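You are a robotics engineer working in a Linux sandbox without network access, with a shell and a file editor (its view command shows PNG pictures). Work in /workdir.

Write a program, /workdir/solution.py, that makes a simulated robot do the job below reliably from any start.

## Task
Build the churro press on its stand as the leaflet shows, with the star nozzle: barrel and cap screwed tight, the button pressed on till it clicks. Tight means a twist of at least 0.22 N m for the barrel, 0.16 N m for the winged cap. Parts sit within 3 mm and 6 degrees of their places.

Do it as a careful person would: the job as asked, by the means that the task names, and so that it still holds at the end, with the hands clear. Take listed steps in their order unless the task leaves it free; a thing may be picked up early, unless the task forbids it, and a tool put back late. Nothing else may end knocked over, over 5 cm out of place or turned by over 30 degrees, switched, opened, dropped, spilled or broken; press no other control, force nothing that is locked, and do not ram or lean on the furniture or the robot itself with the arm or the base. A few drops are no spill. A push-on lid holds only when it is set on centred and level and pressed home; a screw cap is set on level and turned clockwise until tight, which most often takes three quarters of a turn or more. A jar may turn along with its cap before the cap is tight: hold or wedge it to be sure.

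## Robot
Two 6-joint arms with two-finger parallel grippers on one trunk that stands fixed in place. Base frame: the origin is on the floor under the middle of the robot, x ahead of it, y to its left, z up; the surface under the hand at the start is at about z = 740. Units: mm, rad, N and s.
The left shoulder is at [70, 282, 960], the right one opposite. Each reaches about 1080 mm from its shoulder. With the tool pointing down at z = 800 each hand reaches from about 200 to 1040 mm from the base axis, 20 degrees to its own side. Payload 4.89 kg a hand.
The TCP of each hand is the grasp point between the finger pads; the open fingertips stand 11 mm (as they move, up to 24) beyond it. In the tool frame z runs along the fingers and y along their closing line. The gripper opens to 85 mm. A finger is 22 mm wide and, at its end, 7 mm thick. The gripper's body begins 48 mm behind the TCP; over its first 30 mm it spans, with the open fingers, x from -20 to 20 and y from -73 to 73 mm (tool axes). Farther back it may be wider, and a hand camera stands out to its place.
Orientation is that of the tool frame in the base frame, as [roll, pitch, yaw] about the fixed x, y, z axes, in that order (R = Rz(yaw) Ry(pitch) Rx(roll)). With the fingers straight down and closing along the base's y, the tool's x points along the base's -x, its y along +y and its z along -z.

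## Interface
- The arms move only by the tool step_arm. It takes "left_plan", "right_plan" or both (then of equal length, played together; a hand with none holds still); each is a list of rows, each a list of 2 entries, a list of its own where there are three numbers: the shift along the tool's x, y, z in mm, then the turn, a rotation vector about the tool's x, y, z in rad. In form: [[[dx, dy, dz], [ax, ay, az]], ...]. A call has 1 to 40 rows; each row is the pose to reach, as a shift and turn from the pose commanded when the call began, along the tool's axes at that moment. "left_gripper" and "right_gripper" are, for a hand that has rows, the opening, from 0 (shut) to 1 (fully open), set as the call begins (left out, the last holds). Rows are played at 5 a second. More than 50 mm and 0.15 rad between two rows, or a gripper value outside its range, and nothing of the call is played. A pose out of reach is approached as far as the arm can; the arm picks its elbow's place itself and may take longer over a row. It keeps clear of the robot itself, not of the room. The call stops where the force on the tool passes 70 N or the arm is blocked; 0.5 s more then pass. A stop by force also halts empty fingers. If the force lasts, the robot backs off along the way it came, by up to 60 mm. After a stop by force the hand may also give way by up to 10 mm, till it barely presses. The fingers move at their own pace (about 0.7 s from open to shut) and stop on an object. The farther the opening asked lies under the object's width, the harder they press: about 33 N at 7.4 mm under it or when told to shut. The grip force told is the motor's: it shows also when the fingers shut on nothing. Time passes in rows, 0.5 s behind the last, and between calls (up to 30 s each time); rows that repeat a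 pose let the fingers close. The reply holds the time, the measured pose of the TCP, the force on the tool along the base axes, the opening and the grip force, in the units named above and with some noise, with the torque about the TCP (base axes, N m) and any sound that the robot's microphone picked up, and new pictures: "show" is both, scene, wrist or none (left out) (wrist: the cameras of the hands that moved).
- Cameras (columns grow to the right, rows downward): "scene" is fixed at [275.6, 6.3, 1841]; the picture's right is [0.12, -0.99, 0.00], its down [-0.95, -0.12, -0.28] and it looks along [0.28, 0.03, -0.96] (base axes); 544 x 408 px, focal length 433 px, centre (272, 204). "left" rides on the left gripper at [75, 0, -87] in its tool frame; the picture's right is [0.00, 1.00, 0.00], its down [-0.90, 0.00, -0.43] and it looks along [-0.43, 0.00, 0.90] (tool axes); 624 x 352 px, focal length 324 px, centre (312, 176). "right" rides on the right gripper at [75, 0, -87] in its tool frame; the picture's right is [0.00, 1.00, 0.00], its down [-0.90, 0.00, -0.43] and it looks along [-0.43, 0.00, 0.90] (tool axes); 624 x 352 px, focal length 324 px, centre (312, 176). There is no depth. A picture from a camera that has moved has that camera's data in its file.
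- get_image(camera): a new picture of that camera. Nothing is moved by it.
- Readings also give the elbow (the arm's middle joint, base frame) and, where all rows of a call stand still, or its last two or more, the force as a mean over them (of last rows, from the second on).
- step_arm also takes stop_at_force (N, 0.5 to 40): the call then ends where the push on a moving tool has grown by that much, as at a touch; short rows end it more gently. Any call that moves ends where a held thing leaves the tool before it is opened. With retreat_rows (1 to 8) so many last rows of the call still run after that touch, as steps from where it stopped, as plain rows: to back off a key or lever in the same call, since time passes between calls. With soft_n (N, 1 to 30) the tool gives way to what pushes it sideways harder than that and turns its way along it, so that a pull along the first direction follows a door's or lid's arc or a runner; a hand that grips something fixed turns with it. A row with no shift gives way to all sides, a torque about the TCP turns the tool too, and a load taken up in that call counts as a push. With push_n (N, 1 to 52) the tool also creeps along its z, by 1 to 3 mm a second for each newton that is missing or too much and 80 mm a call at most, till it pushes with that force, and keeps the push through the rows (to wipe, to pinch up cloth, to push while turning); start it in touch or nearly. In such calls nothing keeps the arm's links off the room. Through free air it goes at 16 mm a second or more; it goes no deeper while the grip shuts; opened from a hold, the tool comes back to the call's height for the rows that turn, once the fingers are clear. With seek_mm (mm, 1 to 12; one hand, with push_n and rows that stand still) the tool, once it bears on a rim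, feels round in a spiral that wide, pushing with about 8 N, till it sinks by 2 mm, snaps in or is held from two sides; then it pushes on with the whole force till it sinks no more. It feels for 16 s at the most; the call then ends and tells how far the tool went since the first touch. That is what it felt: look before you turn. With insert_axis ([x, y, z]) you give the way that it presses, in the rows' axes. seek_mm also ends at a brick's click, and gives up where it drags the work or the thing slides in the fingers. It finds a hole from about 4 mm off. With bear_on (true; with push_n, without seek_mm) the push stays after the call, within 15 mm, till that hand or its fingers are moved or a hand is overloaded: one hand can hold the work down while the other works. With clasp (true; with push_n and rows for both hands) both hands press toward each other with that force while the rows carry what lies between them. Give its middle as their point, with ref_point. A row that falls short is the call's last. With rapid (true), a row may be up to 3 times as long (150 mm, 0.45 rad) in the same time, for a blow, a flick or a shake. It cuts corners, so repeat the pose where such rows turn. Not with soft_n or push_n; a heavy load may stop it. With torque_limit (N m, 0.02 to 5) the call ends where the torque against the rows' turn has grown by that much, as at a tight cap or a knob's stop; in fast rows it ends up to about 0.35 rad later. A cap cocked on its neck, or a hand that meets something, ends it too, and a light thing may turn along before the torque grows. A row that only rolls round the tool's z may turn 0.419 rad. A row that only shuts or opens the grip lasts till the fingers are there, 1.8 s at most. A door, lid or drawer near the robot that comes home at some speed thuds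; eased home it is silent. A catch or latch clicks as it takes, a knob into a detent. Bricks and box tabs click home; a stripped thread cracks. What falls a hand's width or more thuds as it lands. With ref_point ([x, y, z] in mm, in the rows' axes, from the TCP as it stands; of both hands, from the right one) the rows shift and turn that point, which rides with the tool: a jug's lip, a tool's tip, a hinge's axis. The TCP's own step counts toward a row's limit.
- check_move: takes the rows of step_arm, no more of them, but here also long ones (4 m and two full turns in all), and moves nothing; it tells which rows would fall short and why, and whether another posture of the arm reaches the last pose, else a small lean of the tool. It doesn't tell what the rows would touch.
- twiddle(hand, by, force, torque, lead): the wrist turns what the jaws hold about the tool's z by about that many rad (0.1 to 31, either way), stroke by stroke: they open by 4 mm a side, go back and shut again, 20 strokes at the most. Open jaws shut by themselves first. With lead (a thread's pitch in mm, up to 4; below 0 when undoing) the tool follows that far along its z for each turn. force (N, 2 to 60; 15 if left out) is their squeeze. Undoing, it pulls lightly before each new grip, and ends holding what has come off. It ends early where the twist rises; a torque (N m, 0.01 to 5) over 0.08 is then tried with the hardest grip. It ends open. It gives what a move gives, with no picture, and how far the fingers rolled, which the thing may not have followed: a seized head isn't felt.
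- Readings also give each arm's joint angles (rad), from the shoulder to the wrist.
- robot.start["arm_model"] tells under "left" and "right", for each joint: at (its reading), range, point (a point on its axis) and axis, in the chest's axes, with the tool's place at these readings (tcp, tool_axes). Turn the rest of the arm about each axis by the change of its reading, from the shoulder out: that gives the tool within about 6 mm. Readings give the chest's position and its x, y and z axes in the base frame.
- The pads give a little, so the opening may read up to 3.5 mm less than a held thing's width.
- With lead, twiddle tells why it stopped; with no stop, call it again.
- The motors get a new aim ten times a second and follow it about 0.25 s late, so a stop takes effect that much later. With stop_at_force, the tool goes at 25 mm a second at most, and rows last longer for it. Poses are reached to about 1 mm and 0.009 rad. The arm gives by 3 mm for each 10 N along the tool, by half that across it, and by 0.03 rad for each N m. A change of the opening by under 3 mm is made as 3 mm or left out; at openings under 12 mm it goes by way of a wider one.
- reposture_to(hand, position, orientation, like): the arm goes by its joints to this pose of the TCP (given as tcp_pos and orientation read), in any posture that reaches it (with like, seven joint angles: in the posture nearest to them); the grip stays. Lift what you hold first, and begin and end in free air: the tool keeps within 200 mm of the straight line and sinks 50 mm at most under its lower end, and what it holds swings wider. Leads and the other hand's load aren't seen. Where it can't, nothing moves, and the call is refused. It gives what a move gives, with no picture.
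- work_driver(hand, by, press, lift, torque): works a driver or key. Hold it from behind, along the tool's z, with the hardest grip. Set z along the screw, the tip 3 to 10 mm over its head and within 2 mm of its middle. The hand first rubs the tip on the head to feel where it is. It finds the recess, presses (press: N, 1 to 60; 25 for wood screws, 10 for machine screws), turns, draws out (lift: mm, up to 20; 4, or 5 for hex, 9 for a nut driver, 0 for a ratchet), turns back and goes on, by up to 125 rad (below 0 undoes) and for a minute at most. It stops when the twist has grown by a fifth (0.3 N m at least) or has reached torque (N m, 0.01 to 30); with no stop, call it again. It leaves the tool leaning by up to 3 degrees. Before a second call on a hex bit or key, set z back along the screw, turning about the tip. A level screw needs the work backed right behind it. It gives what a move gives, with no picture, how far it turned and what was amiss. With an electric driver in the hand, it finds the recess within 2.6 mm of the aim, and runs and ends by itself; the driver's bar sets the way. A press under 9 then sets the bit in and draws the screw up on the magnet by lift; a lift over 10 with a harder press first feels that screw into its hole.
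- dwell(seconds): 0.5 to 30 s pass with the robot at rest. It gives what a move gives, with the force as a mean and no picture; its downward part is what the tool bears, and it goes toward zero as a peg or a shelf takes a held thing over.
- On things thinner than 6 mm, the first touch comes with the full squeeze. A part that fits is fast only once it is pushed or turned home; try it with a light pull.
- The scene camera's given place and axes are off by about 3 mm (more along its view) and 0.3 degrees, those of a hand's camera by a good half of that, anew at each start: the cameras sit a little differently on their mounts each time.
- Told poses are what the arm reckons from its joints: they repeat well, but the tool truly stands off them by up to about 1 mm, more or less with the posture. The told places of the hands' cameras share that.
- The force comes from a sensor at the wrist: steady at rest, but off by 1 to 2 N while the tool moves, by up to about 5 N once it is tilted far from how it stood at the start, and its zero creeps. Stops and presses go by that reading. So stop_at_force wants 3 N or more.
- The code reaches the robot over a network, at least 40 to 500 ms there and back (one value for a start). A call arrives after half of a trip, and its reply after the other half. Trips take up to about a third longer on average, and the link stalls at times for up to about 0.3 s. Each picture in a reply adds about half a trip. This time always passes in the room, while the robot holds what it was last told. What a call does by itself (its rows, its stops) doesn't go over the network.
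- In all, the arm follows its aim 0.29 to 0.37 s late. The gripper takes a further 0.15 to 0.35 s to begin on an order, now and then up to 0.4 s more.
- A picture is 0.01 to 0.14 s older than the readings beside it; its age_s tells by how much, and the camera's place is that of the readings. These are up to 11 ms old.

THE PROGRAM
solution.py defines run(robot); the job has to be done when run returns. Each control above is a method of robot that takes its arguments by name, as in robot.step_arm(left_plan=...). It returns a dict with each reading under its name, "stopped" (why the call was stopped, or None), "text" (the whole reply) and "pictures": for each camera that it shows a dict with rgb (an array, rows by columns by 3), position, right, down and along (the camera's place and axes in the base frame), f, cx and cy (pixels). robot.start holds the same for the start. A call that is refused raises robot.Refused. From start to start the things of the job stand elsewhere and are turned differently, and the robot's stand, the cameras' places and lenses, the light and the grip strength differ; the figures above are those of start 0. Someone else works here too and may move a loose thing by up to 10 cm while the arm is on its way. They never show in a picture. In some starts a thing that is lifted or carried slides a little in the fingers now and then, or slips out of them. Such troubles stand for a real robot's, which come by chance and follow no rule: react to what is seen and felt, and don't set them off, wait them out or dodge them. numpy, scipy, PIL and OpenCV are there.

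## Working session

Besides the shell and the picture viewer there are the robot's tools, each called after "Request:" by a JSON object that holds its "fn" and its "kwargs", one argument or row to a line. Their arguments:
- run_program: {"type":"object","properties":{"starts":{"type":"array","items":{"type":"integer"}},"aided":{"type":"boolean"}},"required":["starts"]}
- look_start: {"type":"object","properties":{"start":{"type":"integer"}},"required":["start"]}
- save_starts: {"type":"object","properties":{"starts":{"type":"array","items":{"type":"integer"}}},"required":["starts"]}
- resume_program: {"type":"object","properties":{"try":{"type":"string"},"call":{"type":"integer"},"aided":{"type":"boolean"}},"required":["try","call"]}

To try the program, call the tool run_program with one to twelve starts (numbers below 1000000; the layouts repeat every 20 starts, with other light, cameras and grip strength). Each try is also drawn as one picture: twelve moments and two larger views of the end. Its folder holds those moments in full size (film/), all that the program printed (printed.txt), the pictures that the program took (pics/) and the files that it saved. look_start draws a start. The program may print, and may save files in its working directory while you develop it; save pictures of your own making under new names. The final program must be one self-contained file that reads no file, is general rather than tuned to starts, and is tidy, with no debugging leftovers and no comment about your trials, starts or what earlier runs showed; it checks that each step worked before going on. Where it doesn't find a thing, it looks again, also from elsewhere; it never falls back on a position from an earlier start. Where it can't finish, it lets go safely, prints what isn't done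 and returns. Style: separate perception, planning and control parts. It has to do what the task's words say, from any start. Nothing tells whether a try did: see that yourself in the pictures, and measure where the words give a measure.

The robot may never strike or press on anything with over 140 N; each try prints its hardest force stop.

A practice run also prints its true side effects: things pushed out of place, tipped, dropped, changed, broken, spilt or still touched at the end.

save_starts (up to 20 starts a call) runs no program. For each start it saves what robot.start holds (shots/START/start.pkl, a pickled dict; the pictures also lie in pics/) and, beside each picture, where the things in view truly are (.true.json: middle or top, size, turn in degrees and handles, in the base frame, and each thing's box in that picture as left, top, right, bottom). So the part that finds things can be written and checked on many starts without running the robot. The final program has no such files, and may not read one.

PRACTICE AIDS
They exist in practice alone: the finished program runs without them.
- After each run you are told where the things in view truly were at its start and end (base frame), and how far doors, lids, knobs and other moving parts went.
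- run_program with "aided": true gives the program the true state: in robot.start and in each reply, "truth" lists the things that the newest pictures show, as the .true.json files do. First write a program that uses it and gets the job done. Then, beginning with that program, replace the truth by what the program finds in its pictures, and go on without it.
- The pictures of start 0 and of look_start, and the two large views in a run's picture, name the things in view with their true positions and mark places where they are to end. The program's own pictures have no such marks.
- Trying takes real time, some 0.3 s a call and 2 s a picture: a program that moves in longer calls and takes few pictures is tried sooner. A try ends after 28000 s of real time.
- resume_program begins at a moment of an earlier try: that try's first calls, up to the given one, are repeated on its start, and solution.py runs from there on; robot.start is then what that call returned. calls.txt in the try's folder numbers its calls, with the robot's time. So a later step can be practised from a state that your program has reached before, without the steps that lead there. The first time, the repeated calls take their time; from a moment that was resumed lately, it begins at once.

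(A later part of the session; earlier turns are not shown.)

```bash
cd /workdir && ls && wc -l src/*.py && cat mk.sh && cat dev/sub.py && cat dev/st.py
```

```text
dev
dev.py
explore.py
last.sh
lib0.py
mk.sh
mont.py
pics
runs
shots
solution.py
src
start0
tmp
  341 src/p1_shapes.py
  206 src/p2a_view.py
  164 src/p2b_find.py
  193 src/p2c_scene.py
   81 src/p3a_kin.py
  342 src/p3b_plan.py
  127 src/p4_control.py
  379 src/p5_job.py
 1833 total
#!/bin/bash
# mk.sh [final]: assemble solution.py
cd /workdir
if [ "$1" = final ]; then cat src/p*.py > solution.py; else cat src/p*.py dev/log.py $1 > solution.py; fi
python3 -c "import ast;ast.parse(open('solution.py').read())" && wc -l solution.py
def sub(f,a,b,n=1):
    f='/workdir/'+f if not f.startswith('/') else f
    s=open(f).read(); assert s.count(a)>=1,(f,a); open(f,'w').write(s.replace(a,b) if n==0 else s.replace(a,b,n))
def between(f,a,b,new):
    f='/workdir/'+f if not f.startswith('/') else f
    s=open(f).read(); i=s.index(a); j=s.index(b,i+1) if b else len(s); open(f,'w').write(s[:i]+new+s[j:])
P1,P2A,P2B,P2C,P3A,P3B,P4,P5,LOG='src/p1_shapes.py','src/p2a_view.py','src/p2b_find.py','src/p2c_scene.py','src/p3a_kin.py','src/p3b_plan.py','src/p4_control.py','src/p5_job.py','dev/log.py'
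# st.py RUNGLOB : notable events
import sys,glob,re
for d in sorted(glob.glob(f'/workdir/runs/{sys.argv[1]}*'),key=lambda d:(d.split('/')[-1][:3],int(d.split('start')[-1]))):
    try: L=open(d+'/log.txt').read().split('\n')
    except FileNotFoundError: continue
    ev=[];part=''
    for l in L:
        m=re.match(r'\[(\d+) p(\d+) t(\d+)\] +(.*)',l)
        if m:
            p,b=m[2],m[4]
            if b.startswith('=='): part=b[3:].split()[-1]
            elif 'OTHER' in b or 'STRAYED' in b: ev.append(f'{part}@p{p}:'+b[:70])
            elif b.startswith('hand SLID') and len(sys.argv)>2:
                v=re.findall(r'\[([^\]]*)\]',b); ev.append(f"{part}@p{p}:slid({','.join(v[0].split())};{','.join(v[1].split())})")
            elif b.startswith('hand NONE'): ev.append(f'{part}@p{p}:handNONE')
            elif b.startswith('push') and 'seek' in b: ev.append(f'{part}@p{p}:seek')
            elif b.startswith('find') and 'False' in b: ev.append(f'{part}@p{p}:notfound')
            elif b.startswith('seated') and 'False' in b: ev.append(f'{part}@p{p}:notseated')
            elif b.startswith('stock') and ('missing []' not in b or 'err' in b): ev.append(b[:110])
            elif b.startswith('!') and 'snap' not in b and 'first touch' not in b and 'sank' not in b: ev.append(f'{part}@p{p}:'+b[:90])
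            elif b.startswith('END'): ev.append(f't{m[3]} {b}')
        elif l and not l.startswith('The churro'): ev.append(f'"{l[:80]}"')
    out=[]
    for e in ev:
        if not out or re.sub(r'@p\d+','',out[-1])!=re.sub(r'@p\d+','',e): out.append(e)
    print(d.split('/')[-1],' | '.join(out if len(out)<16 else out[:13]+['...']+out[-2:]))
```

```bash
cd /workdir && cat src/p1_shapes.py src/p2a_view.py
```

```text
"""Build the churro press on its stand, in the order of the leaflet.

Units are mm, rad, N and N m. A pose is a 4 x 4 matrix. The frame of a part has its origin in
the middle of the part's underside and its z pointing up, as the part sits in the finished press.

The file has five sections: shapes, perception, planning, control and the job itself.
"""
from contextlib import suppress
from dataclasses import dataclass
from functools import lru_cache
from itertools import islice, product

import cv2
import numpy as np
from scipy import ndimage
from scipy.spatial.transform import Rotation

# ======================================================================================
# Shapes: poses, solids, and the models of the parts and of the hand
# ======================================================================================

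X, Y, Z = np.eye(3)
DEG = np.pi / 180
TABLE_GUESS = 740.0


def unit(v):
    return v / np.sqrt((v * v).sum(-1, keepdims=True) + 1e-18)


def wrap(angle, period=2 * np.pi):
    return (angle + period / 2) % period - period / 2


def turn(rotvec):
    """The pose that turns about the origin by a rotation vector."""
    pose = np.eye(4)
    pose[:3, :3] = cv2.Rodrigues(np.asarray(rotvec, float))[0]
    return pose


def shift(vector):
    pose = np.eye(4)
    pose[:3, 3] = vector
    return pose


def frame(origin, y_axis, z_axis):
    return np.vstack([np.column_stack([np.cross(y_axis, z_axis), y_axis, z_axis, origin]), [0, 0, 0, 1]])


def inverse(pose):
    back = np.eye(4)
    back[:3, :3] = pose[:3, :3].T
    back[:3, 3] = -pose[:3, 3] @ pose[:3, :3]
    return back


def place(pose, points):
    return np.asarray(points, float) @ pose[:3, :3].T + pose[:3, 3]


def rotvec_of(pose):
    return Rotation.from_matrix(pose[:3, :3]).as_rotvec()


def yaw_of(pose):
    return np.arctan2(pose[1, 0], pose[0, 0])


def tilt_of(pose):
    return np.arccos(np.clip(pose[2, 2], -1, 1))


def upright(position, yaw=0.0):
    return shift(position) @ turn(Z * yaw)


def raised(pose, height):
    return shift(Z * height) @ pose


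def nudged(pose, step, pivot):
    """The pose shifted by step[:3] and turned by step[3:] about the pivot."""
    return shift(pivot + step[:3]) @ turn(step[3:]) @ shift(-pivot) @ pose


def line_samples(a, b, spacing):
    """Points along a line that keep off its ends, with the line's direction at each."""
    count = max(1, int(np.linalg.norm(b - a) / spacing))
    points = a + np.outer((np.arange(count) + 0.5) / count, b - a)
    return points, np.tile(unit(b - a), (count, 1))


def side_and_ends(side, z, low, high):
    """Signed distance from a drawn-out outline, given the distance from that outline."""
    ends = np.maximum(low - z, z - high)
    return np.where((side > 0) & (ends > 0), np.hypot(side, ends), np.maximum(side, ends))


def nonzero(values):
    return np.where(np.abs(values) < 1e-9, 1e-9, values)


class Round:
    """A cylinder along z or, with another top radius, a cut cone."""

    def __init__(self, radius, low, high, colour=None, top_radius=None):
        self.radii = (radius, radius if top_radius is None else top_radius)
        self.slope = (self.radii[1] - radius) / (high - low)
        self.low, self.high, self.colour = low, high, colour
        self.corners = np.vstack([self.rim(end, 24)[0] for end in (0, 1)])

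    def rim(self, end, count):
        a = np.arange(count) * 2 * np.pi / count
        r, z = self.radii[end], (self.low, self.high)[end]
        return (np.column_stack([r * np.cos(a), r * np.sin(a), np.full(count, z)]),
                np.column_stack([-np.sin(a), np.cos(a), np.zeros(count)]))

    def distance(self, p):
        side = np.hypot(p[..., 0], p[..., 1]) - np.interp(p[..., 2], (self.low, self.high), self.radii)
        return side_and_ends(side, p[..., 2], self.low, self.high)

    def side_crossings(self, p, way):
        """How far along each ray it meets the side, were that endless."""
        radius, growth = self.radii[0] + self.slope * (p[:, 2] - self.low), self.slope * way[:, 2]
        a = nonzero(way[:, 0] ** 2 + way[:, 1] ** 2 - growth ** 2)
        b = (p[:, :2] * way[:, :2]).sum(1) - radius * growth
        root = np.sqrt(np.maximum(b ** 2 - a * (p[:, 0] ** 2 + p[:, 1] ** 2 - radius ** 2), 0))
        return np.column_stack([(-b - root) / a, (-b + root) / a])

    def edges(self, spacing):
        return [self.rim(end, max(16, int(2 * np.pi * self.radii[end] / spacing))) for end in (0, 1)]

    def outline(self, eye, spacing):
        """The two lines along which the side turns away from an eye."""
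        reach, radius = np.hypot(eye[0], eye[1]), self.radii[0]
        if reach < radius + 1 or self.slope:
            return []
        angles = np.arctan2(eye[1], eye[0]) + np.array([-1, 1]) * np.arccos(radius / reach)
        feet = radius * np.column_stack([np.cos(angles), np.sin(angles), [0, 0]])
        return [line_samples(f + self.low * Z, f + self.high * Z, spacing) for f in feet]


class Prism:
    """A convex, anticlockwise polygon drawn out along z."""

    def __init__(self, outline, low, high, colour=None):
        self.base = np.column_stack([outline, np.zeros(len(outline))])
        self.low, self.high, self.colour = low, high, colour
        self.normals = unit(np.cross(np.roll(self.base, -1, 0) - self.base, Z))
        self.offsets = (self.normals * self.base).sum(1)
        self.corners = np.vstack([self.base + low * Z, self.base + high * Z])

    def distance(self, p):
        return side_and_ends((p @ self.normals.T - self.offsets).max(-1), p[..., 2], self.low, self.high)

    def side_crossings(self, p, way):
        """How far along each ray it enters and leaves the sides, were they endless."""
        closing = nonzero(way @ self.normals.T)
        steps = (self.offsets - p @ self.normals.T) / closing
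        return np.column_stack([np.where(closing < 0, steps, -1e6).max(1), np.where(closing > 0, steps, 1e6).min(1)])

    def edges(self, spacing):
        low, high = np.split(self.corners, 2)
        pairs = [*zip(low, np.roll(low, 1, 0)), *zip(high, np.roll(high, 1, 0)), *zip(low, high)]
        return [line_samples(a, b, spacing) for a, b in pairs]

    def outline(self, eye, spacing):
        return []


def polygon(sides, across_flats, low, high, colour=None, phase=0.0):
    """A regular prism, one flat of which faces along x."""
    a = phase + (np.arange(sides) + 0.5) * 2 * np.pi / sides
    radius = across_flats / 2 / np.cos(np.pi / sides)
    return Prism(radius * np.column_stack([np.cos(a), np.sin(a)]), low, high, colour)


def block(length, width, low, high, colour=None, middle=(0, 0)):
    signs = np.array([[1, 1], [-1, 1], [-1, -1], [1, -1]])
    return Prism(signs * [length / 2, width / 2] + middle, low, high, colour)


class Part:
    """A rigid thing: solids less holes. It is looked for by the colour of its first solid.

    `period` is the turn about z after which it looks the same (0 for a round thing). `tips` are
    the turns, besides none, after which it can rest on a level surface.
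    """

    def __init__(self, name, solids, holes=(), period=0.0, tips=(), spacing=3.0):
        self.name, self.solids, self.holes = name, solids, holes
        self.period, self.spacing = period, spacing
        self.corners = np.vstack([s.corners for s in solids])
        self.key_corners = np.vstack([s.corners for s in solids if s.colour == solids[0].colour])
        self.middle = (self.corners.min(0) + self.corners.max(0)) / 2
        self.radius = np.linalg.norm(self.corners - self.middle, axis=1).max()
        self.height = self.corners[:, 2].max()
        self.levels = np.unique([(s.low, s.high) for s in (*solids, *holes)])
        self.rests = [turn(t) for t in (np.zeros(3), *tips)]
        self.edge_points, self.edge_directions = self.on_surface(lambda s: s.edges(spacing))
        self.skin, self.skin_colours = self.skin_samples()

    def resting(self, pose, level=0.0):
        """The pose, raised or lowered until the part's lowest point lies at the level."""
        return raised(pose, level - place(pose, self.corners)[:, 2].min())

    def distance(self, p):
        """Signed distance of points in the part's frame from its surface."""
        d = np.min([s.distance(p) for s in self.solids], 0)
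        for hole in self.holes:
            d = np.maximum(d, -hole.distance(p))
        return d

    def on_surface(self, samples_of):
        """Samples of every solid and hole, without those that are buried or cut away."""
        points, directions = [np.empty((0, 3))], [np.empty((0, 3))]
        for shape in (*self.solids, *self.holes):
            rivals = self.holes if shape in self.holes else (*self.solids, *self.holes)
            for p, d in samples_of(shape):
                probe = np.column_stack([p[:, :2], np.clip(p[:, 2], shape.low + 0.05, shape.high - 0.05)])
                keep = np.ones(len(p), bool)
                for rival in rivals:
                    keep &= rival.distance(probe) > -0.01 if rival is not shape else True
                points.append(p[keep])
                directions.append(d[keep])
        points, directions = np.vstack(points), np.vstack(directions)
        once = np.unique(points.round(2), axis=0, return_index=True)[1]
        return points[once], directions[once]

    def skin_samples(self, per_solid=120):
        """Points strewn over the outer surface, with the colour at each."""
        random = np.random.default_rng(0)
        points, colours = [], []
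        for solid in self.solids:
            p = random.uniform(solid.corners.min(0) - 1, solid.corners.max(0) + 1, (60000, 3))
            depth = solid.distance(p)
            p = p[(depth > 0) & (depth < 0.3) & (self.distance(p) > 0)]
            for hole in self.holes:
                p = p[hole.distance(p) > 1]
            points.append(p[:per_solid])
            colours += [solid.colour] * len(points[-1])
        return np.vstack(points), np.array(colours)

    def edges_from(self, eye):
        """Points and directions of all edges and outlines, hidden or not, for an eye."""
        points, directions = self.on_surface(lambda s: s.outline(eye, self.spacing))
        return np.vstack([self.edge_points, points]), np.vstack([self.edge_directions, directions])

    def hides(self, points, eye):
        """Whether the part lies between each point and the eye, all in the part's frame."""
        way, length = unit(eye - points), np.linalg.norm(eye - points, axis=1)[:, None]
        steps = [s.side_crossings(points, way) for s in (*self.solids, *self.holes)]
        steps.append((self.levels - points[:, 2:]) / nonzero(way[:, 2:]))
        steps = np.sort(np.clip(np.hstack(steps), 0, length), 1)
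        halfway = (steps[:, 1:] + steps[:, :-1]) / 2
        depth = self.distance(points[:, None] + way[:, None] * halfway[..., None])
        return (depth < -0.05).any(1)


ON_SIDE, OVER = Y * np.pi / 2, Y * np.pi


def nozzle(name, colour, holes, period):
    return Part(name, [Round(23, 0, 10, colour)], holes, period, tips=[ON_SIDE], spacing=2.5)


STAND = Part("stand", [Round(70, 13, 16, "black", 66), Round(70, 0, 13, "black"), polygon(6, 70.3, 16, 26, "black")],
             [polygon(6, 57, 16, 24.5), polygon(6, 60, 24.5, 26)], period=60 * DEG, spacing=4.0)
RING = Part("nozzle ring", [polygon(6, 56, 0, 28, "red")], [Round(24, 4, 28), Round(15, 0, 4)],
            period=60 * DEG, tips=[OVER, ON_SIDE])
STAR = nozzle("star nozzle", "yellow", [polygon(3, 9.8, 0, 10, phase=a) for a in (0, np.pi)], 60 * DEG)
SEAL = Part("seal", [Round(23, 0, 5, "white")], [Round(17.5, 0, 5)])
BARREL = Part("barrel", [Round(23.5, 101.5, 107.5, "red"), Round(23.5, 0, 101.5, "steel"), Round(23.5, 107.5, 129, "steel")],
              [Round(20.7, 0, 129)], tips=[ON_SIDE, OVER], spacing=4.0)
PLUNGER = Part("plunger", [Round(19.8, 0, 15, "black"), Round(6, 15, 168, "mirror"), Round(4, 168, 191.7, "mirror"),
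                           Round(4, 191.7, 193.2, "mirror", 2.8)], tips=[Y * 95 * DEG])
CAP = Part("winged cap", [Round(27.5, 0, 17.7, "red"), block(115.6, 15.6, 10.3, 16.1, "red")],
           [Round(6.5, 13.5, 17.7), Round(24, 0, 13.5)], period=np.pi, tips=[OVER, X * np.pi / 2])
HANDLE = Part("wooden handle", [block(103.3, 23.6, 0, 15.8, "wood")], [Round(4.7, 0, 15.8)],
              period=np.pi, tips=[X * np.pi / 2])
BUTTON = Part("button", [Round(11.8, 0, 12.3, "black"), Round(11.8, 12.3, 16, "black", 8)], [Round(5, 0, 10)],
              tips=[OVER, ON_SIDE], spacing=1.5)
SEAL_REST = Part("seal rest", [block(68, 12, 0, 12, "wood")], period=np.pi)
ROUND_NOZZLE = nozzle("round nozzle", "green", [Round(6, 0, 10)], 0.0)
SQUARE_NOZZLE = nozzle("square nozzle", "blue", [polygon(4, 11, 0, 10)], 90 * DEG)

# The leaflet is a board that leans back; its origin is the dark disc of its view from above.
LEAFLET = Part("leaflet", [Round(34, 0, 0.1, "black"), block(420, 300, -2, 0, "white", middle=(-126, 103))],
               period=2 * np.pi, spacing=8.0)
LEAFLET.rests = [turn(X * 60 * DEG)]

PRESS = (STAND, RING, STAR, SEAL, BARREL, PLUNGER, CAP, HANDLE, BUTTON)
BYSTANDERS = (SEAL_REST, ROUND_NOZZLE, SQUARE_NOZZLE)
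# Height of each part's underside over the table in the finished press.
SEAT = {STAND: 0, RING: 16, STAR: 20, SEAL: 30, BARREL: 35, PLUNGER: 35, CAP: 153, HANDLE: 203, BUTTON: 219}
# The part whose axis each one is centred on as it goes in.
GOES_ON = {RING: STAND, STAR: RING, SEAL: RING, BARREL: RING, PLUNGER: BARREL, CAP: BARREL, HANDLE: PLUNGER, BUTTON: PLUNGER}
KEYED = (RING, CAP, HANDLE)  # the parts whose turn about that axis matters

FULL_GAP = 85.0
PALM = 48.0  # the gripper's body begins this far behind the TCP


def fingertip(gap):
    """How far the fingertips, which move on an arc, stand beyond the TCP."""
    return np.sqrt(57.15 ** 2 - (gap / 2 - 4.9) ** 2) - 32.5


def finger_pieces(gap):
    """Convex pieces of the fingers and their links, each as 8 corners in the tool frame."""
    tip, face = fingertip(gap), gap / 2
    sections = [  # half width along x, then the (y, z) corners
        (11, [(face, tip), (face + 7.5, tip), (face + 7.5, tip - 38), (face, tip - 38)]),
        (11, [(face + 7, tip - 6), (face + 14, tip - 6), (face + 14, tip - 42), (face + 7, tip - 42)]),
        (15, [(face + 1, tip - 38), (face + 32, tip - 42), (face + 32, tip - 56), (face + 1, tip - 52)]),
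        (20, [(face + 1, tip - 42), (face + 14, tip - 46), (24, -84), (4, -70)]),
        (9, [(face + 18, tip - 44), (face + 32, tip - 44), (68, tip - 100), (40, tip - 100)])]
    return [np.array([(x, side * y, z) for x in (-half, half) for y, z in corners])
            for side in (-1, 1) for half, corners in sections]


def body_pieces():
    """The gripper's body and the camera, in the same form as the finger pieces."""
    sections = [((-20, 20), [(-24, -PALM), (24, -PALM), (43, -100), (-43, -100)]),
                ((62, 99), [(-19, -80), (19, -80), (19, -116), (-19, -116)])]
    return [np.array([(x, y, z) for x in xs for y, z in corners]) for xs, corners in sections]


class FingerEdges:
    """The sharp, straight edges of the open fingers, which their camera always sees."""
    middle, radius = np.zeros(3), 0.0
    LINES = [((11, 49.42, -25.2), (11, 49.42, 6.9)), ((11, 44.29, -25.2), (11, 44.29, 6.9)),
             ((11, 44.8, -26.19), (11, 48.9, -26.19)), ((11, 44.8, 7.86), (11, 48.9, 7.86)),
             ((-11, 42.81, -14.2), (-11, 42.81, 3.9))]

    def edges_from(self, eye):
        lines = [np.array(line) * [1, side, 1] for line in self.LINES for side in (-1, 1)]
        samples = [line_samples(a, b, np.linalg.norm(b - a) / 16.5) for a, b in lines]
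        return tuple(np.vstack(column) for column in zip(*samples))


# ======================================================================================
# Perception: pictures, and the fit of a part's model to them
# ======================================================================================

PAINTS = {  # hue, how far it may be off (both in degrees), and the least saturation
    "red": (-3, 16, 0.25), "wood": (26, 12, 0.25), "yellow": (48, 11, 0.4), "green": (125, 35, 0.2), "blue": (218, 22, 0.35)}


class Sight:
    """What a camera can see from one pose of its hand."""

    def __init__(self, picture, mount, tool=np.eye(4), gap=None):
        self.tool, self.pose = tool, tool @ mount
        self.eye, self.back = self.pose[:3, 3], inverse(self.pose)
        self.f, self.centre = picture["f"], np.array([picture["cx"], picture["cy"]]) - 0.5
        self.clear = np.zeros(np.shape(picture["rgb"])[:2], np.uint8)
        self.clear[2:-2, 2:-2] = 1
        for piece in [] if gap is None else finger_pieces(gap) + body_pieces()[:1]:
            self.blot(self.clear, place(tool, piece), 4)

    def project(self, points):
        q = place(self.back, points)
        return self.centre + self.f * q[..., :2] / np.maximum(q[..., 2:], 5)

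    def hull(self, corners):
        return cv2.convexHull(np.clip(self.project(corners), -3000, 3000).astype(np.float32))

    def blot(self, mask, corners, margin):
        """Clear the mask where a convex body is, and a margin of pixels round it."""
        hull = np.round(self.hull(corners)).astype(np.int32)
        cv2.fillConvexPoly(mask, hull, 0)
        cv2.polylines(mask, [hull], True, 0, 2 * margin)

    def on_level(self, pixel, z):
        """Where the ray through a pixel meets a level plane."""
        ray = self.pose[:3, :3] @ np.append((pixel - self.centre) / self.f, 1)
        return self.eye + ray * (z - self.eye[2]) / min(ray[2], -1e-3)

    def at(self, image, pixels):
        """An image's values at the nearest pixels, or at the nearest border."""
        column, row = np.clip(np.round(pixels), 0, np.array(self.clear.shape[::-1]) - 1).astype(int).T
        return image[row, column]

    def shows(self, points, things):
        """Whether each point is in the picture and hidden by neither the gripper nor a thing."""
        shown, eye = self.at(self.clear, self.project(points)) > 0, self.eye
        rays = unit(points - eye)
        for part, pose in things:
            middle = place(pose, part.middle) - eye
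            near = shown & (middle @ middle - (rays @ middle) ** 2 < part.radius ** 2)
            if near.any():
                back = inverse(pose)
                shown[near] = ~part.hides(place(back, points[near]), place(back, eye))
        return shown

    def worth(self, part, pose, others):
        """How good a sight of a part this is: the steeper, and the more of each colour shows, the better."""
        facing = ~part.hides(part.skin, place(inverse(pose), self.eye))
        shown, colours = self.shows(place(pose, part.skin[facing]), others), part.skin_colours[facing]
        shares = np.array([shown[colours == colour].mean() for colour in set(colours)])
        return np.log(shares + 0.02).sum() + 2 * unit(self.eye - place(pose, part.middle))[2]


class View(Sight):
    """One picture, with its colours given relative to the grey table."""

    def __init__(self, picture, *where):
        super().__init__(picture, *where)
        rgb = cv2.GaussianBlur(np.asarray(picture["rgb"], np.float32), (0, 0), 0.7)
        self.colour = rgb / self.table_colour(rgb)
        self.slopes = [cv2.Sobel(self.colour, -1, dx, 1 - dx, scale=1 / 8) for dx in (1, 0)]
        self.light = cv2.blur(self.colour.mean(2), (5, 5))
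        self.masks = self.colour_masks()

    def table_colour(self, rgb):
        pixels = rgb[self.clear > 0][::7] + 1
        level = pixels.mean(1)
        bright = pixels[level > np.percentile(level, 40)]
        return np.median(bright / bright.mean(1, keepdims=True), 0) * np.percentile(level, 60)

    def colour_masks(self):
        hue, saturation, _ = cv2.split(cv2.cvtColor(self.colour + 0.01, cv2.COLOR_RGB2HSV))
        masks = {name: (np.abs(wrap(hue - middle, 360)) < span) & (saturation > least)
                 for name, (middle, span, least) in PAINTS.items()}
        grey = self.colour.mean(2)
        coarse = np.where(self.clear > 0, grey, 1.0)[::6, ::6]
        around = cv2.medianBlur(np.clip(coarse * 80, 0, 255).astype(np.uint8), 13).astype(np.float32) / 80
        around = cv2.resize(around, grey.shape[::-1])
        masks["steel"] = saturation < 0.27
        masks["black"] = masks["steel"] & (grey < 0.56 * np.maximum(around, 0.9))
        masks["white"] = masks["steel"] & (grey > 1.17 * np.minimum(around, 1.0))
        masks["bright"] = masks["steel"] & (grey > 1.17 * around)
        masks["mirror"] = np.ones_like(masks["steel"])
        masks["plain"] = (saturation < 0.16) & (grey > 0.55)
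        return masks

    def edge_profiles(self, pixels, normals, span):
        """Offset and contrast of the edge, if any, at each whole step along each normal."""
        steps = np.arange(-span - 1, span + 2)
        grid = (pixels[:, None] + normals[:, None] * steps[:, None]).astype(np.float32)
        gx, gy = (cv2.remap(g, grid[..., 0], grid[..., 1], cv2.INTER_CUBIC) for g in self.slopes)
        nx, ny = normals.T[:, :, None, None].astype(np.float32)
        across, along = (np.sqrt((g * g).sum(2)) for g in (gx * nx + gy * ny, gx * ny - gy * nx))
        before, here, after = across[:, :-2], across[:, 1:-1], across[:, 2:]
        peak = (here >= before) & (here > after)
        offsets = steps[1:-1] + peak * 0.5 * (after - before) / np.maximum(2 * here - before - after, 1e-6)
        light = cv2.remap(self.light, grid[:, 1:-1, 0], grid[:, 1:-1, 1], cv2.INTER_LINEAR)
        return offsets, peak * np.maximum(here - 1.5 * along[:, 1:-1] - 0.008, 0) / (light + 0.2)


class Trace:
    """The edges of a part that one view should show."""
    FAIR_CONTRAST = 0.04

    def __init__(self, part, pose, view, others):
        points, directions = part.edges_from(place(inverse(pose), view.eye))
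        shown = view.shows(place(pose, points), [(part, pose), *others])
        self.view, self.points, self.directions = view, points[shown], directions[shown]

    def profiles(self, pose, span):
        """Each sample's place, the pixels that it moves by per mm, and the edges across it."""
        view, points = self.view, place(pose, self.points)
        pixels = view.project(points)
        tangents = view.project(points + 0.1 * self.directions @ pose[:3, :3].T) - pixels
        normals = unit(tangents) @ np.array([[0, 1], [-1, 0]])
        q = place(view.back, points)
        slopes = np.column_stack([normals, -(normals * q[:, :2]).sum(1) / q[:, 2]]) * view.f / q[:, 2:]
        return points, slopes @ view.pose[:3, :3].T, *view.edge_profiles(pixels, normals, span)

    def match(self, pose, reach):
        """As profiles, but with the offset and the weight of each sample's likeliest edge."""
        points, slopes, offsets, contrast = self.profiles(pose, int(reach + 1.9))
        best = np.arange(len(points)), np.argmax(np.sqrt(contrast) * np.exp(-(offsets / reach) ** 2), 1)
        offsets, contrast = offsets[best], contrast[best]
        return points, slopes, offsets, contrast / (contrast + self.FAIR_CONTRAST) / (1 + (offsets / (0.6 * reach)) ** 2) ** 2


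def traces_of(part, pose, views, others):
    return [t for t in (Trace(part, pose, view, others) for view in views) if len(t.points) > 5]


def vote(part, pose, views, others, freedoms, span=14):
    """The pose, moved by that mix of the freedoms (rows of six) which lays most edges on edges.

    A freedom's length is the most that may be taken of it.
    """
    pivot, rows, votes = place(pose, part.middle), [], []
    for trace in traces_of(part, pose, views, others):
        points, slopes, _, contrast = trace.profiles(pose, span)
        rows.append(motion_rows(points, slopes, pivot) @ np.transpose(freedoms))
        votes.append(ndimage.convolve1d(contrast / (contrast + Trace.FAIR_CONTRAST), [0.6, 1, 0.6], mode="constant"))
    if not rows:
        return pose
    skip = sum(map(len, rows)) // 250 + 1
    rows, votes = np.vstack(rows)[::skip], np.pad(np.vstack(votes)[::skip], ((0, 0), (1, 1)))
    pixels = np.maximum(np.percentile(np.abs(rows), 90, axis=0), 1e-3)
    grids = [np.linspace(-1, 1, 2 * int(min(p, span - 3) / 1.3) + 1) * min(1, (span - 3) / p) * (p > 1.3) for p in pixels]
    mixes = np.stack(np.meshgrid(*grids), -1).reshape(-1, len(grids))
    columns = np.clip(np.rint(mixes @ rows.T).astype(int) + span + 1, 0, 2 * span + 2)
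    tally = votes[np.arange(len(rows)), columns].sum(1) * (1 - 0.03 * (mixes ** 2).sum(1))
    return nudged(pose, mixes[np.argmax(tally)] @ np.array(freedoms), pivot)


def motion_rows(points, slopes, pivot):
    return np.hstack([slopes, np.cross(points - pivot, slopes)])


def fit(part, pose, views, slack, others=(), reaches=(2.5, 2, 1.5, 1, 1, 1), axes=np.eye(3)):
    """The pose near the given one at which the part's edges best lie on those in the views.

    `slack` is how far the pose may be off, as three shifts and three turns along the `axes`.
    `reaches` are the distances, in pixels, over which edges are matched round by round.
    """
    prior = np.kron(np.eye(2), axes.T) / np.array(slack)[:, None]
    moved, traces = np.zeros(6), []
    for count, reach in enumerate(reaches):
        if count % 2 == 0:
            traces = traces_of(part, pose, views, others)
        pivot = place(pose, part.middle)
        matrix, vector = prior.T @ prior, -prior.T @ prior @ moved
        for trace in traces:
            points, slopes, offsets, weight = trace.match(pose, reach)
            rows = motion_rows(points, slopes, pivot)
            matrix += rows.T @ (rows * weight[:, None]) / reach
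            vector += rows.T @ (offsets * weight) / reach
        step = np.linalg.solve(matrix, vector)
        moved += step
        pose = nudged(pose, step[:6], pivot)
    return pose


def told_mount(picture, tool):
    """The camera's pose in the tool frame, as the robot tells it."""
    down, along = unit(np.array(picture["down"])), unit(np.array(picture["along"]))
    return inverse(tool) @ frame(picture["position"], unit(down - along * (down @ along)), along)


def true_mount(pictures, mount):
    """The camera's pose in the tool frame as the open fingers show it, and how well they match."""
    fingers, pose, views = FingerEdges(), np.eye(4), [View(picture, mount) for picture in pictures]
    for _ in range(2):
        pose = vote(fingers, pose, views, (), np.diag([4, 4, 8, 0, 0, 0])[:3], span=24)
    pose = fit(fingers, pose, views, (3, 3, 3, 0.003, 0.003, 0.003), reaches=(3, 2, 2, 1.5, 1, 1, 1, 1))
    return inverse(pose) @ mount, np.mean([t.match(pose, 1)[3].mean() for t in traces_of(fingers, pose, views, ())] or [0])
```

```bash
cd /workdir && cat src/p2b_find.py src/p2c_scene.py
```

```text
RESTING = (30, 30, 0.5, 0.005, 0.005, 1.0)
PROPPED = (30, 30, 10, 0.3, 0.3, 1.0)
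JITTER = (1.0, 1.0, 0.5, 0.005, 0.005, 0.02)
UPRIGHT_BONUS = 0.015


def paint_match(part, pose, view, shown):
    """The share of the shown skin that has its proper colour, each colour counting alike."""
    pixels, colours = view.project(place(pose, part.skin[shown])), part.skin_colours[shown]
    return np.mean([view.at(view.masks[c], pixels[colours == c]).mean() for c in set(colours)] or [0])


def agreement(part, pose, view, others=()):
    """How well one view bears out a pose, from 0 to about 0.7, and how much of the part it shows."""
    facing = ~part.hides(part.skin, place(inverse(pose), view.eye))
    shown = facing & view.shows(place(pose, part.skin), others)
    share = shown.sum() / max(facing.sum(), 1)
    trace = Trace(part, pose, view, others) if share > 0.15 else None
    if trace is None or len(trace.points) <= 5:
        return 0.0, 0.0
    return trace.match(pose, 1.2)[3].mean() * min(1.0, 0.15 + 1.1 * paint_match(part, pose, view, shown)), share


def joint_agreement(part, pose, views, others):
    """The agreement over several views, each of which may be slightly off."""
    total = weight = 0.0
    for view in views:
        own = fit(part, pose, [view], JITTER, others, (3, 1.5)) if len(views) > 1 else pose
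        score, share = agreement(part, own, view, others)
        total, weight = total + score * share ** 2, weight + share ** 2
    return total / (weight + 0.2)


def patches(part, view, others, table):
    """Outlines of the patches on a plain ground or on the press that have the part's colour and size."""
    colour, size = part.solids[0].colour, np.ptp(part.key_corners, axis=0).max()
    free = view.clear.copy()
    for other, pose in others:
        for solid in other.solids:
            if colour in (solid.colour, "black") or other is LEAFLET:  # any hollow looks black
                view.blot(free, place(pose, solid.corners), 2)
    mask = free * view.masks["bright" if colour == "white" else colour]
    cleanings = (cv2.MORPH_CLOSE, cv2.MORPH_OPEN) if part in (PLUNGER, BUTTON) else (cv2.MORPH_CLOSE,)
    masks = [cv2.morphologyEx(mask, cleaning, np.ones((3, 3))) for cleaning in cleanings]
    for contour in (c for m in masks for c in cv2.findContours(m, cv2.RETR_EXTERNAL, cv2.CHAIN_APPROX_NONE)[0]):
        middle, sides, _ = cv2.minAreaRect(contour)
        if len(contour) > 10 and on_table(view.on_level(np.array(middle), table)):
            levels = floors(part, view, np.array(middle), others, table)
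            lengths = [max(sides) * place(view.back, view.on_level(np.array(middle), z))[2] / view.f for z in levels]
            rim = contour[:, 0] + 6 * unit(contour[:, 0] - np.array(middle))
            if (0.4 * size < max(lengths) and min(lengths) < 1.5 * size + 25
                    and (len(levels) > 1 or view.at(view.masks["plain"], rim).mean() > 0.3)):
                yield cv2.convexHull(contour.astype(np.float32)), levels


def on_table(point):
    return 230 < point[0] < 1300 and abs(point[1]) < 750


def floors(part, view, pixel, others, table):
    """The heights at which a part that shows at a pixel could rest: on the table or on a thing."""
    levels = [table]
    for other, pose in others:
        for solid in other.solids if other not in (LEAFLET, PLUNGER) else ():
            top = place(pose, solid.corners)[:, 2].max()
            near = solid.distance(place(inverse(pose), view.on_level(pixel, top))) < part.radius
            if near and top < view.eye[2] - 60 and min(abs(top - level) for level in levels) > 4:
                levels.append(top)
    return levels


def suggestions(part, view, patch, levels, leans):
    """Poses in which the part would look like the patch, each with a rough score."""
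    key, pixel, area = part.solids[0].corners.mean(0), np.array(cv2.minAreaRect(patch)[0]), cv2.contourArea(patch)
    for rest, level, lean in product(part.rests, levels, leans):
        period = part.period if abs(rest[2, 2]) > 0.99 else 2 * np.pi
        count = max(1, int(np.ceil(period * min(part.radius, 200) / 14)))
        ranked = []
        for yaw in np.arange(count) * period / count:
            pose = part.resting(lean @ turn(Z * yaw) @ rest, level)
            seen = place(pose, key)
            pose[:3, 3] += view.on_level(pixel, seen[2]) - seen
            corners = part.key_corners
            if part is BARREL:
                corners = corners[~part.hides(corners, place(inverse(pose), view.eye))]
            if len(corners) < 3 or (part is LEAFLET and pose[0, 2] > -0.5):
                continue
            hull = view.hull(place(pose, corners))
            own, miss = cv2.contourArea(hull), pixel - cv2.minAreaRect(hull)[0]
            if not 0.25 * own < area < 2.5 * own:
                continue
            pose[:3, 3] += view.on_level(pixel + miss, seen[2]) - view.on_level(pixel, seen[2])
            hull += miss.astype(np.float32)
            common = cv2.intersectConvexConvex(hull, patch)[0]
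            shown = view.at(view.clear, view.project(place(pose, part.skin))) > 0
            ranked.append((common / (own + area - common) * paint_match(part, pose, view, shown), pose))
        yield from sorted(ranked, key=lambda pair: -pair[0])[:1 if count < 12 else 4]


def plausibility(part, pose, others, table):
    """1 for a pose that touches the table or a thing; less for one that floats or cuts into them."""
    points, middle = place(pose, np.vstack([part.corners, part.skin])), place(pose, part.middle)
    gaps = [other.distance(place(inverse(where), points)).min() for other, where in others
            if np.linalg.norm(place(where, other.middle) - middle) < part.radius + other.radius]
    return 1 / (1 + (min([points[:, 2].min() - table, *gaps]) / 6) ** 2)


def alike(part, a, b, distance=6.0):
    """Whether two poses of a part are about the same."""
    twist = abs(wrap(yaw_of(inverse(a) @ b), part.period)) if part.period else 0.0
    return (np.linalg.norm(place(a, part.middle) - place(b, part.middle)) < distance
            and a[:3, 2] @ b[:3, 2] > np.cos(10 * DEG) and twist < 10 * DEG)


def best_spin(part, pose, views, others):
    """The pose, turned about its z until the part's edges match best."""
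    def match(spun):
        return sum(trace.match(spun, 1.5)[3].sum() for trace in traces)

    traces = traces_of(part, pose, views, others)
    return max((pose @ turn(Z * spin) for spin in np.arange(-0.5, 0.5, 1 / 40) * part.period), key=match)


def settle(part, pose, views, others, slack=RESTING, scope=15):
    """The fit of a part that lies about as the pose says."""
    turning = 0.15 * (part.period > 0 or abs(pose[2, 2]) < 0.9)
    freedoms = np.diag([scope, scope, 0, 0, 0, turning])[[0, 1, 5]]
    pose = vote(part, pose, views, others, freedoms)
    if slack is PROPPED:
        pose = fit(part, pose, views, slack, others, (4, 4, 3, 3))
    pose = fit(part, pose, views, slack, others)
    if part is STAND:  # its outline tells nothing of how it is turned
        pose = fit(part, best_spin(part, pose, views, others), views, slack, others)
    return pose


def candidates(part, views, others, table, guesses=(), least=0.15, propped=False):
    """Poses in which the views might show a part: resting on something level or, if `propped`, leaning any way."""
    slack, leans, tries = RESTING, [np.eye(4)], 12
    if propped:
        slack, tries = PROPPED, 24
        leans += [turn(place(turn(Z * k * np.pi / 4), X * tilt * DEG)) for tilt in (20, 42) for k in range(8)]
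    leads = [(score * plausibility(part, pose, others, table) ** 0.3, pose, view)
             for view in views for patch, levels in patches(part, view, others, table)
             for score, pose in suggestions(part, view, patch, levels, leans) if score > 0.25]
    poses, tried = [settle(part, guess, views, others, slack) for guess in guesses], []
    for _, pose, view in sorted(leads, key=lambda lead: -lead[0]):
        if len(tried) < tries and not any(alike(part, pose, p) for p in tried):
            tried.append(pose)
            pose = settle(part, pose, [view], others, slack)
            if agreement(part, pose, view, others)[0] > least and not any(alike(part, pose, p, 2) for p in poses):
                poses.append(fit(part, pose, views, slack, others, (4, 3, 2, 1.5)) if len(views) > 1 else pose)
    return poses


def likeliest(part, poses, views, others, table):
    """Of some poses, the one that the views bear out best, with its agreement and its merit."""
    def judged(pose):
        score = joint_agreement(part, pose, views, others)
        return pose, score, score * plausibility(part, pose, others, table) + UPRIGHT_BONUS * pose[2, 2]

    return max(map(judged, poses), key=lambda verdict: verdict[2], default=(None, 0.0, 0.0))


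def like(pose, earlier, period):
    """The pose, spun by whole periods (by any angle, for period 0) to be nearest to an earlier one."""
    if pose[:3, 2] @ earlier[:3, 2] < 0.95:
        return pose
    spin = yaw_of(inverse(pose) @ earlier)
    return pose @ turn(Z * (spin - (wrap(spin, period) if period else 0)))


class Scene:
    """Where each thing was last seen, and which parts the press has so far."""
    SEARCH_ORDER = (LEAFLET, STAND, STAR, ROUND_NOZZLE, SQUARE_NOZZLE, CAP, RING, HANDLE, BARREL, PLUNGER, BUTTON, SEAL)
    SEEN = 0.2  # the least agreement that counts as a sighting
    SURE = 0.3  # and the least for a thing that may not be in view at all

    def __init__(self):
        self.table = TABLE_GUESS
        self.poses, self.built = {}, [STAND]
        self.fallen = set()  # the parts that may lie any way
        self.strayed = set()  # the things that aren't where they were last seen

    def things(self, *but):
        return [(part, pose) for part, pose in self.poses.items() if part not in but]

    def missing(self):
        return [part for part in self.SEARCH_ORDER if part not in self.poses]

    def riders(self, stand):
        """The parts that are built on the stand, were it in this pose."""
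        return [(part, stand @ inverse(self.poses[STAND]) @ self.poses[part]) for part in self.built[1:]]

    def note(self, part, pose):
        """Record a pose. What is built on the stand goes along with it."""
        if part in self.poses:
            pose = like(pose, self.poses[part], part.period)
            self.poses.update(self.riders(pose) if part is STAND else ())
        self.poses[part] = pose
        self.strayed.discard(part)

    def find(self, part, views, least=SEEN):
        """Look for a part anywhere in the views."""
        if part is STAND:
            return self.find_stand(views, least)
        if part is SEAL:
            self.find_rest(views)
        others, guesses = self.things(part), [self.grounded(part, self.poses[part])] if part in self.poses else []
        setting = views, others, self.table
        pose, score, merit = likeliest(part, candidates(part, *setting, guesses), *setting)
        if part in self.fallen:
            leaning = likeliest(part, candidates(part, *setting, guesses, propped=True), *setting)
            pose, score = leaning[:2] if leaning[2] > merit + 0.05 else (pose, score)
        if score < least:
            return False
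        self.note(part, pose)
        return True

    def grounded(self, part, pose):
        """The pose, set right on the table if it is nearly there."""
        on_table = part.resting(pose, self.table)
        return on_table if abs(on_table[2, 3] - pose[2, 3]) < 4 else pose

    def find_stand(self, views, least):
        """Look for the stand, much of which is hidden once parts are built on it."""
        others, known = self.things(*self.built), self.poses.get(STAND)
        setting = views, others, self.table
        pose = likeliest(STAND, candidates(STAND, *setting, [] if known is None else [known], least=0.05), *setting)[0]
        if pose is None:
            return False
        others += self.riders(pose)
        pose = settle(STAND, pose, views, others)
        if joint_agreement(STAND, pose, views, others) < least:
            return False
        self.note(STAND, pose)
        if known is None or not alike(STAND, pose, known):
            self.read_lettering(views)
        return True

    def take_stock(self, views):
        """Look for everything whose place isn't known: in all views together, then in each by itself."""
        for group in [views] + [[view] for view in views if len(views) > 1]:
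            for part in self.missing():
                self.find(part, group)

    def review(self, view, part):
        """Check a view of one part for signs that other loose things have been moved."""
        for thing, pose in self.things(part, LEAFLET, SEAL_REST, *self.built[1:]):
            others = self.things(thing)
            score, share = agreement(thing, fit(thing, pose, [view], JITTER, others, (3, 1.5)), view, others)
            if score < self.SEEN / 2.5:
                found = self.find(thing, [view], self.SURE)
                if not alike(thing, pose, self.poses[thing]) if found else share > 0.7:
                    self.strayed.add(thing)

    def find_rest(self, views):
        """Look for the wooden rest, by way of the seal that lies on it."""
        others, level = self.things(SEAL, SEAL_REST), self.table + SEAL_REST.height
        seal = likeliest(SEAL, candidates(SEAL, views, others, level), views, others, level)[0]
        if seal is not None:
            others.append((SEAL, seal))
            starts = [upright([*seal[:2, 3], self.table], yaw) for yaw in np.arange(12) * 15 * DEG]
            poses = [settle(SEAL_REST, start, views, others) for start in starts]
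            pose, score, _ = likeliest(SEAL_REST, poses, views, others, self.table)
            if score > self.SEEN / 2:
                self.poses[SEAL_REST] = pose

    def read_lettering(self, views):
        """Turn the stand's frame so that its x runs along the white lettering on it."""
        strip = np.array(list(product(np.arange(-24, 25, 2), np.arange(-60, -49, 2), [16.1])))

        def brightness(pose):
            points = place(pose, strip)
            greys = [v.at(v.light, v.project(points))[v.shows(points, self.things())] for v in views]
            return np.concatenate([*greys, [0]]).mean()

        self.poses[STAND] = max((self.poses[STAND] @ turn(Z * k * STAND.period) for k in range(6)), key=brightness)

    def axis(self, part):
        """Where a part of the press stands, within the play that it has."""
        centre = self.poses[STAND][:2, 3]
        offset = self.poses[part][:2, 3] - centre
        return centre + offset / max(1, np.linalg.norm(offset) / (1.8 if part is PLUNGER else 1.2))

    def seat(self, part, on=None):
        """Where a part belongs. Cap and handle lie along the lettering, as in the leaflet."""
        base = self.poses[STAND]
        return upright([*self.axis(on or GOES_ON[part]), base[2, 3] + SEAT[part]], yaw_of(base))

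    def build_in(self, part):
        """Count a part as built, and so as standing level on its seat."""
        pose = self.poses[part]
        self.poses[part] = upright([*place(pose, part.middle)[:2], self.seat(part)[2, 3]], yaw_of(pose))
        self.built.append(part)

    def top(self):
        """The height of the press so far."""
        return self.poses[STAND][2, 3] + max(SEAT[part] + part.height for part in self.built)

    def measure_press(self, view):
        """Measure closely where the stand is, and then what of the press shows on top."""
        for part in (STAND, *(part for part in self.built[1:] if part in GOES_ON.values() or part in KEYED)):
            others = self.things(part)
            slack = (10, 10, 0.7, 0.002, 0.002, 0.2) if part is STAND else (3, 3, 0.02, 3e-4, 3e-4, 0.1)
            pose = settle(part, self.grounded(part, self.poses[part]), [view], others, slack, 10 if part is STAND else 2)
            if agreement(part, pose, view, others)[0] > self.SEEN:
                self.note(part, pose)
            elif part is STAND:
                return False
        return True

    def measure_on_press(self, part, view, heights):
        """Look for a part that was set on the press, at about one of these heights over its seat."""
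        others, seat = self.things(part), self.seat(part)
        spins = yaw_of(self.poses[part]) - yaw_of(seat) + np.array([0, 0.3, -0.3, 0.6] if part in KEYED else [0])
        freedoms = np.diag([4, 4, 0, 0, 0, 0.15 * (part.period > 0)])[[0, 1, 5]]
        starts = [vote(part, raised(seat, height) @ turn(Z * spin), [view], others, freedoms)
                  for height, spin in product(heights, spins)]
        poses = [fit(part, start, [view], (3, 3, 2, 0.03, 0.03, 0.3), others) for start in starts]
        pose, score = max(((p, agreement(part, p, view, others)[0]) for p in poses), key=lambda pair: pair[1])
        if score > self.SEEN:
            self.poses[part] = pose
        return score > self.SEEN

    def sits(self, part, pose, height, aside):
        """Whether a pose has the part upright, and at most so high over its seat and so far aside."""
        offset = place(pose, part.middle) - place(self.seat(part), part.middle)
        return (np.hypot(offset[0], offset[1]) < aside + part.height / 100 and -3 < offset[2] < height
                and tilt_of(pose) < 5 * DEG)


def measure_in_hand(part, in_hand, view, others):
    """The pose of a held part in the tool frame, or None if it isn't about where it was.

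    What a picture tells less well, its depth and a flat part's tilt, stays as given unless it has plainly slid.
    """
    axes, pose, long = view.tool[:3, :3], view.tool @ in_hand, part.height > 100
    lever = np.cross(axes[:, 1], place(pose, part.middle) - view.tool[:3, 3] - 12 * axes[:, 2])
    level = unit(np.cross(axes[:, 1], Z))
    down = np.cross(axes[:, 1], level)
    slides = [np.r_[4 * level, 0, 0, 0], np.r_[9 * down, 0, 0, 0]]
    turns = [0.12 * np.r_[lever, axes[:, 1]]] + [np.r_[0, 0, 0, 0.2 * pose[:3, 2]]] * (part.period > 0)
    starts = [pose] + [vote(part, shift(down * sunk) @ pose, [view], others, [*slides, turning], 24)
                       for turning in turns for sunk in ((0, 14, 28) if long and tilt_of(pose) < 0.3 else (0,))]
    poses = [fit(part, start, [view], (3, 1, 3, 0.01, 0.05, 0.03), others, axes=axes) for start in starts]
    found, score = max(((p, agreement(part, p, view, others)[0]) for p in poses), key=lambda pair: pair[1])
    if score < Scene.SEEN:
        return None
    pose, ends = like(pose, found, 0), np.outer([0, part.height], Z)
    steady = fit(part, pose, [view], (0.5, 0.5, 0.01, *((0.003, 0.01) if long else (1e-4, 1e-4)), 0.03), others, axes=axes)
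    lift = np.abs((found[2, :3] - pose[2, :3]) @ part.corners.T).max()
    moved = np.linalg.norm(place(found, ends) - place(pose, ends), axis=1).max() + lift > 1.4 + part.radius / 50
    slid = moved and score > agreement(part, steady, view, others)[0] + 0.07
    return inverse(view.tool) @ (found if slid else steady)
```

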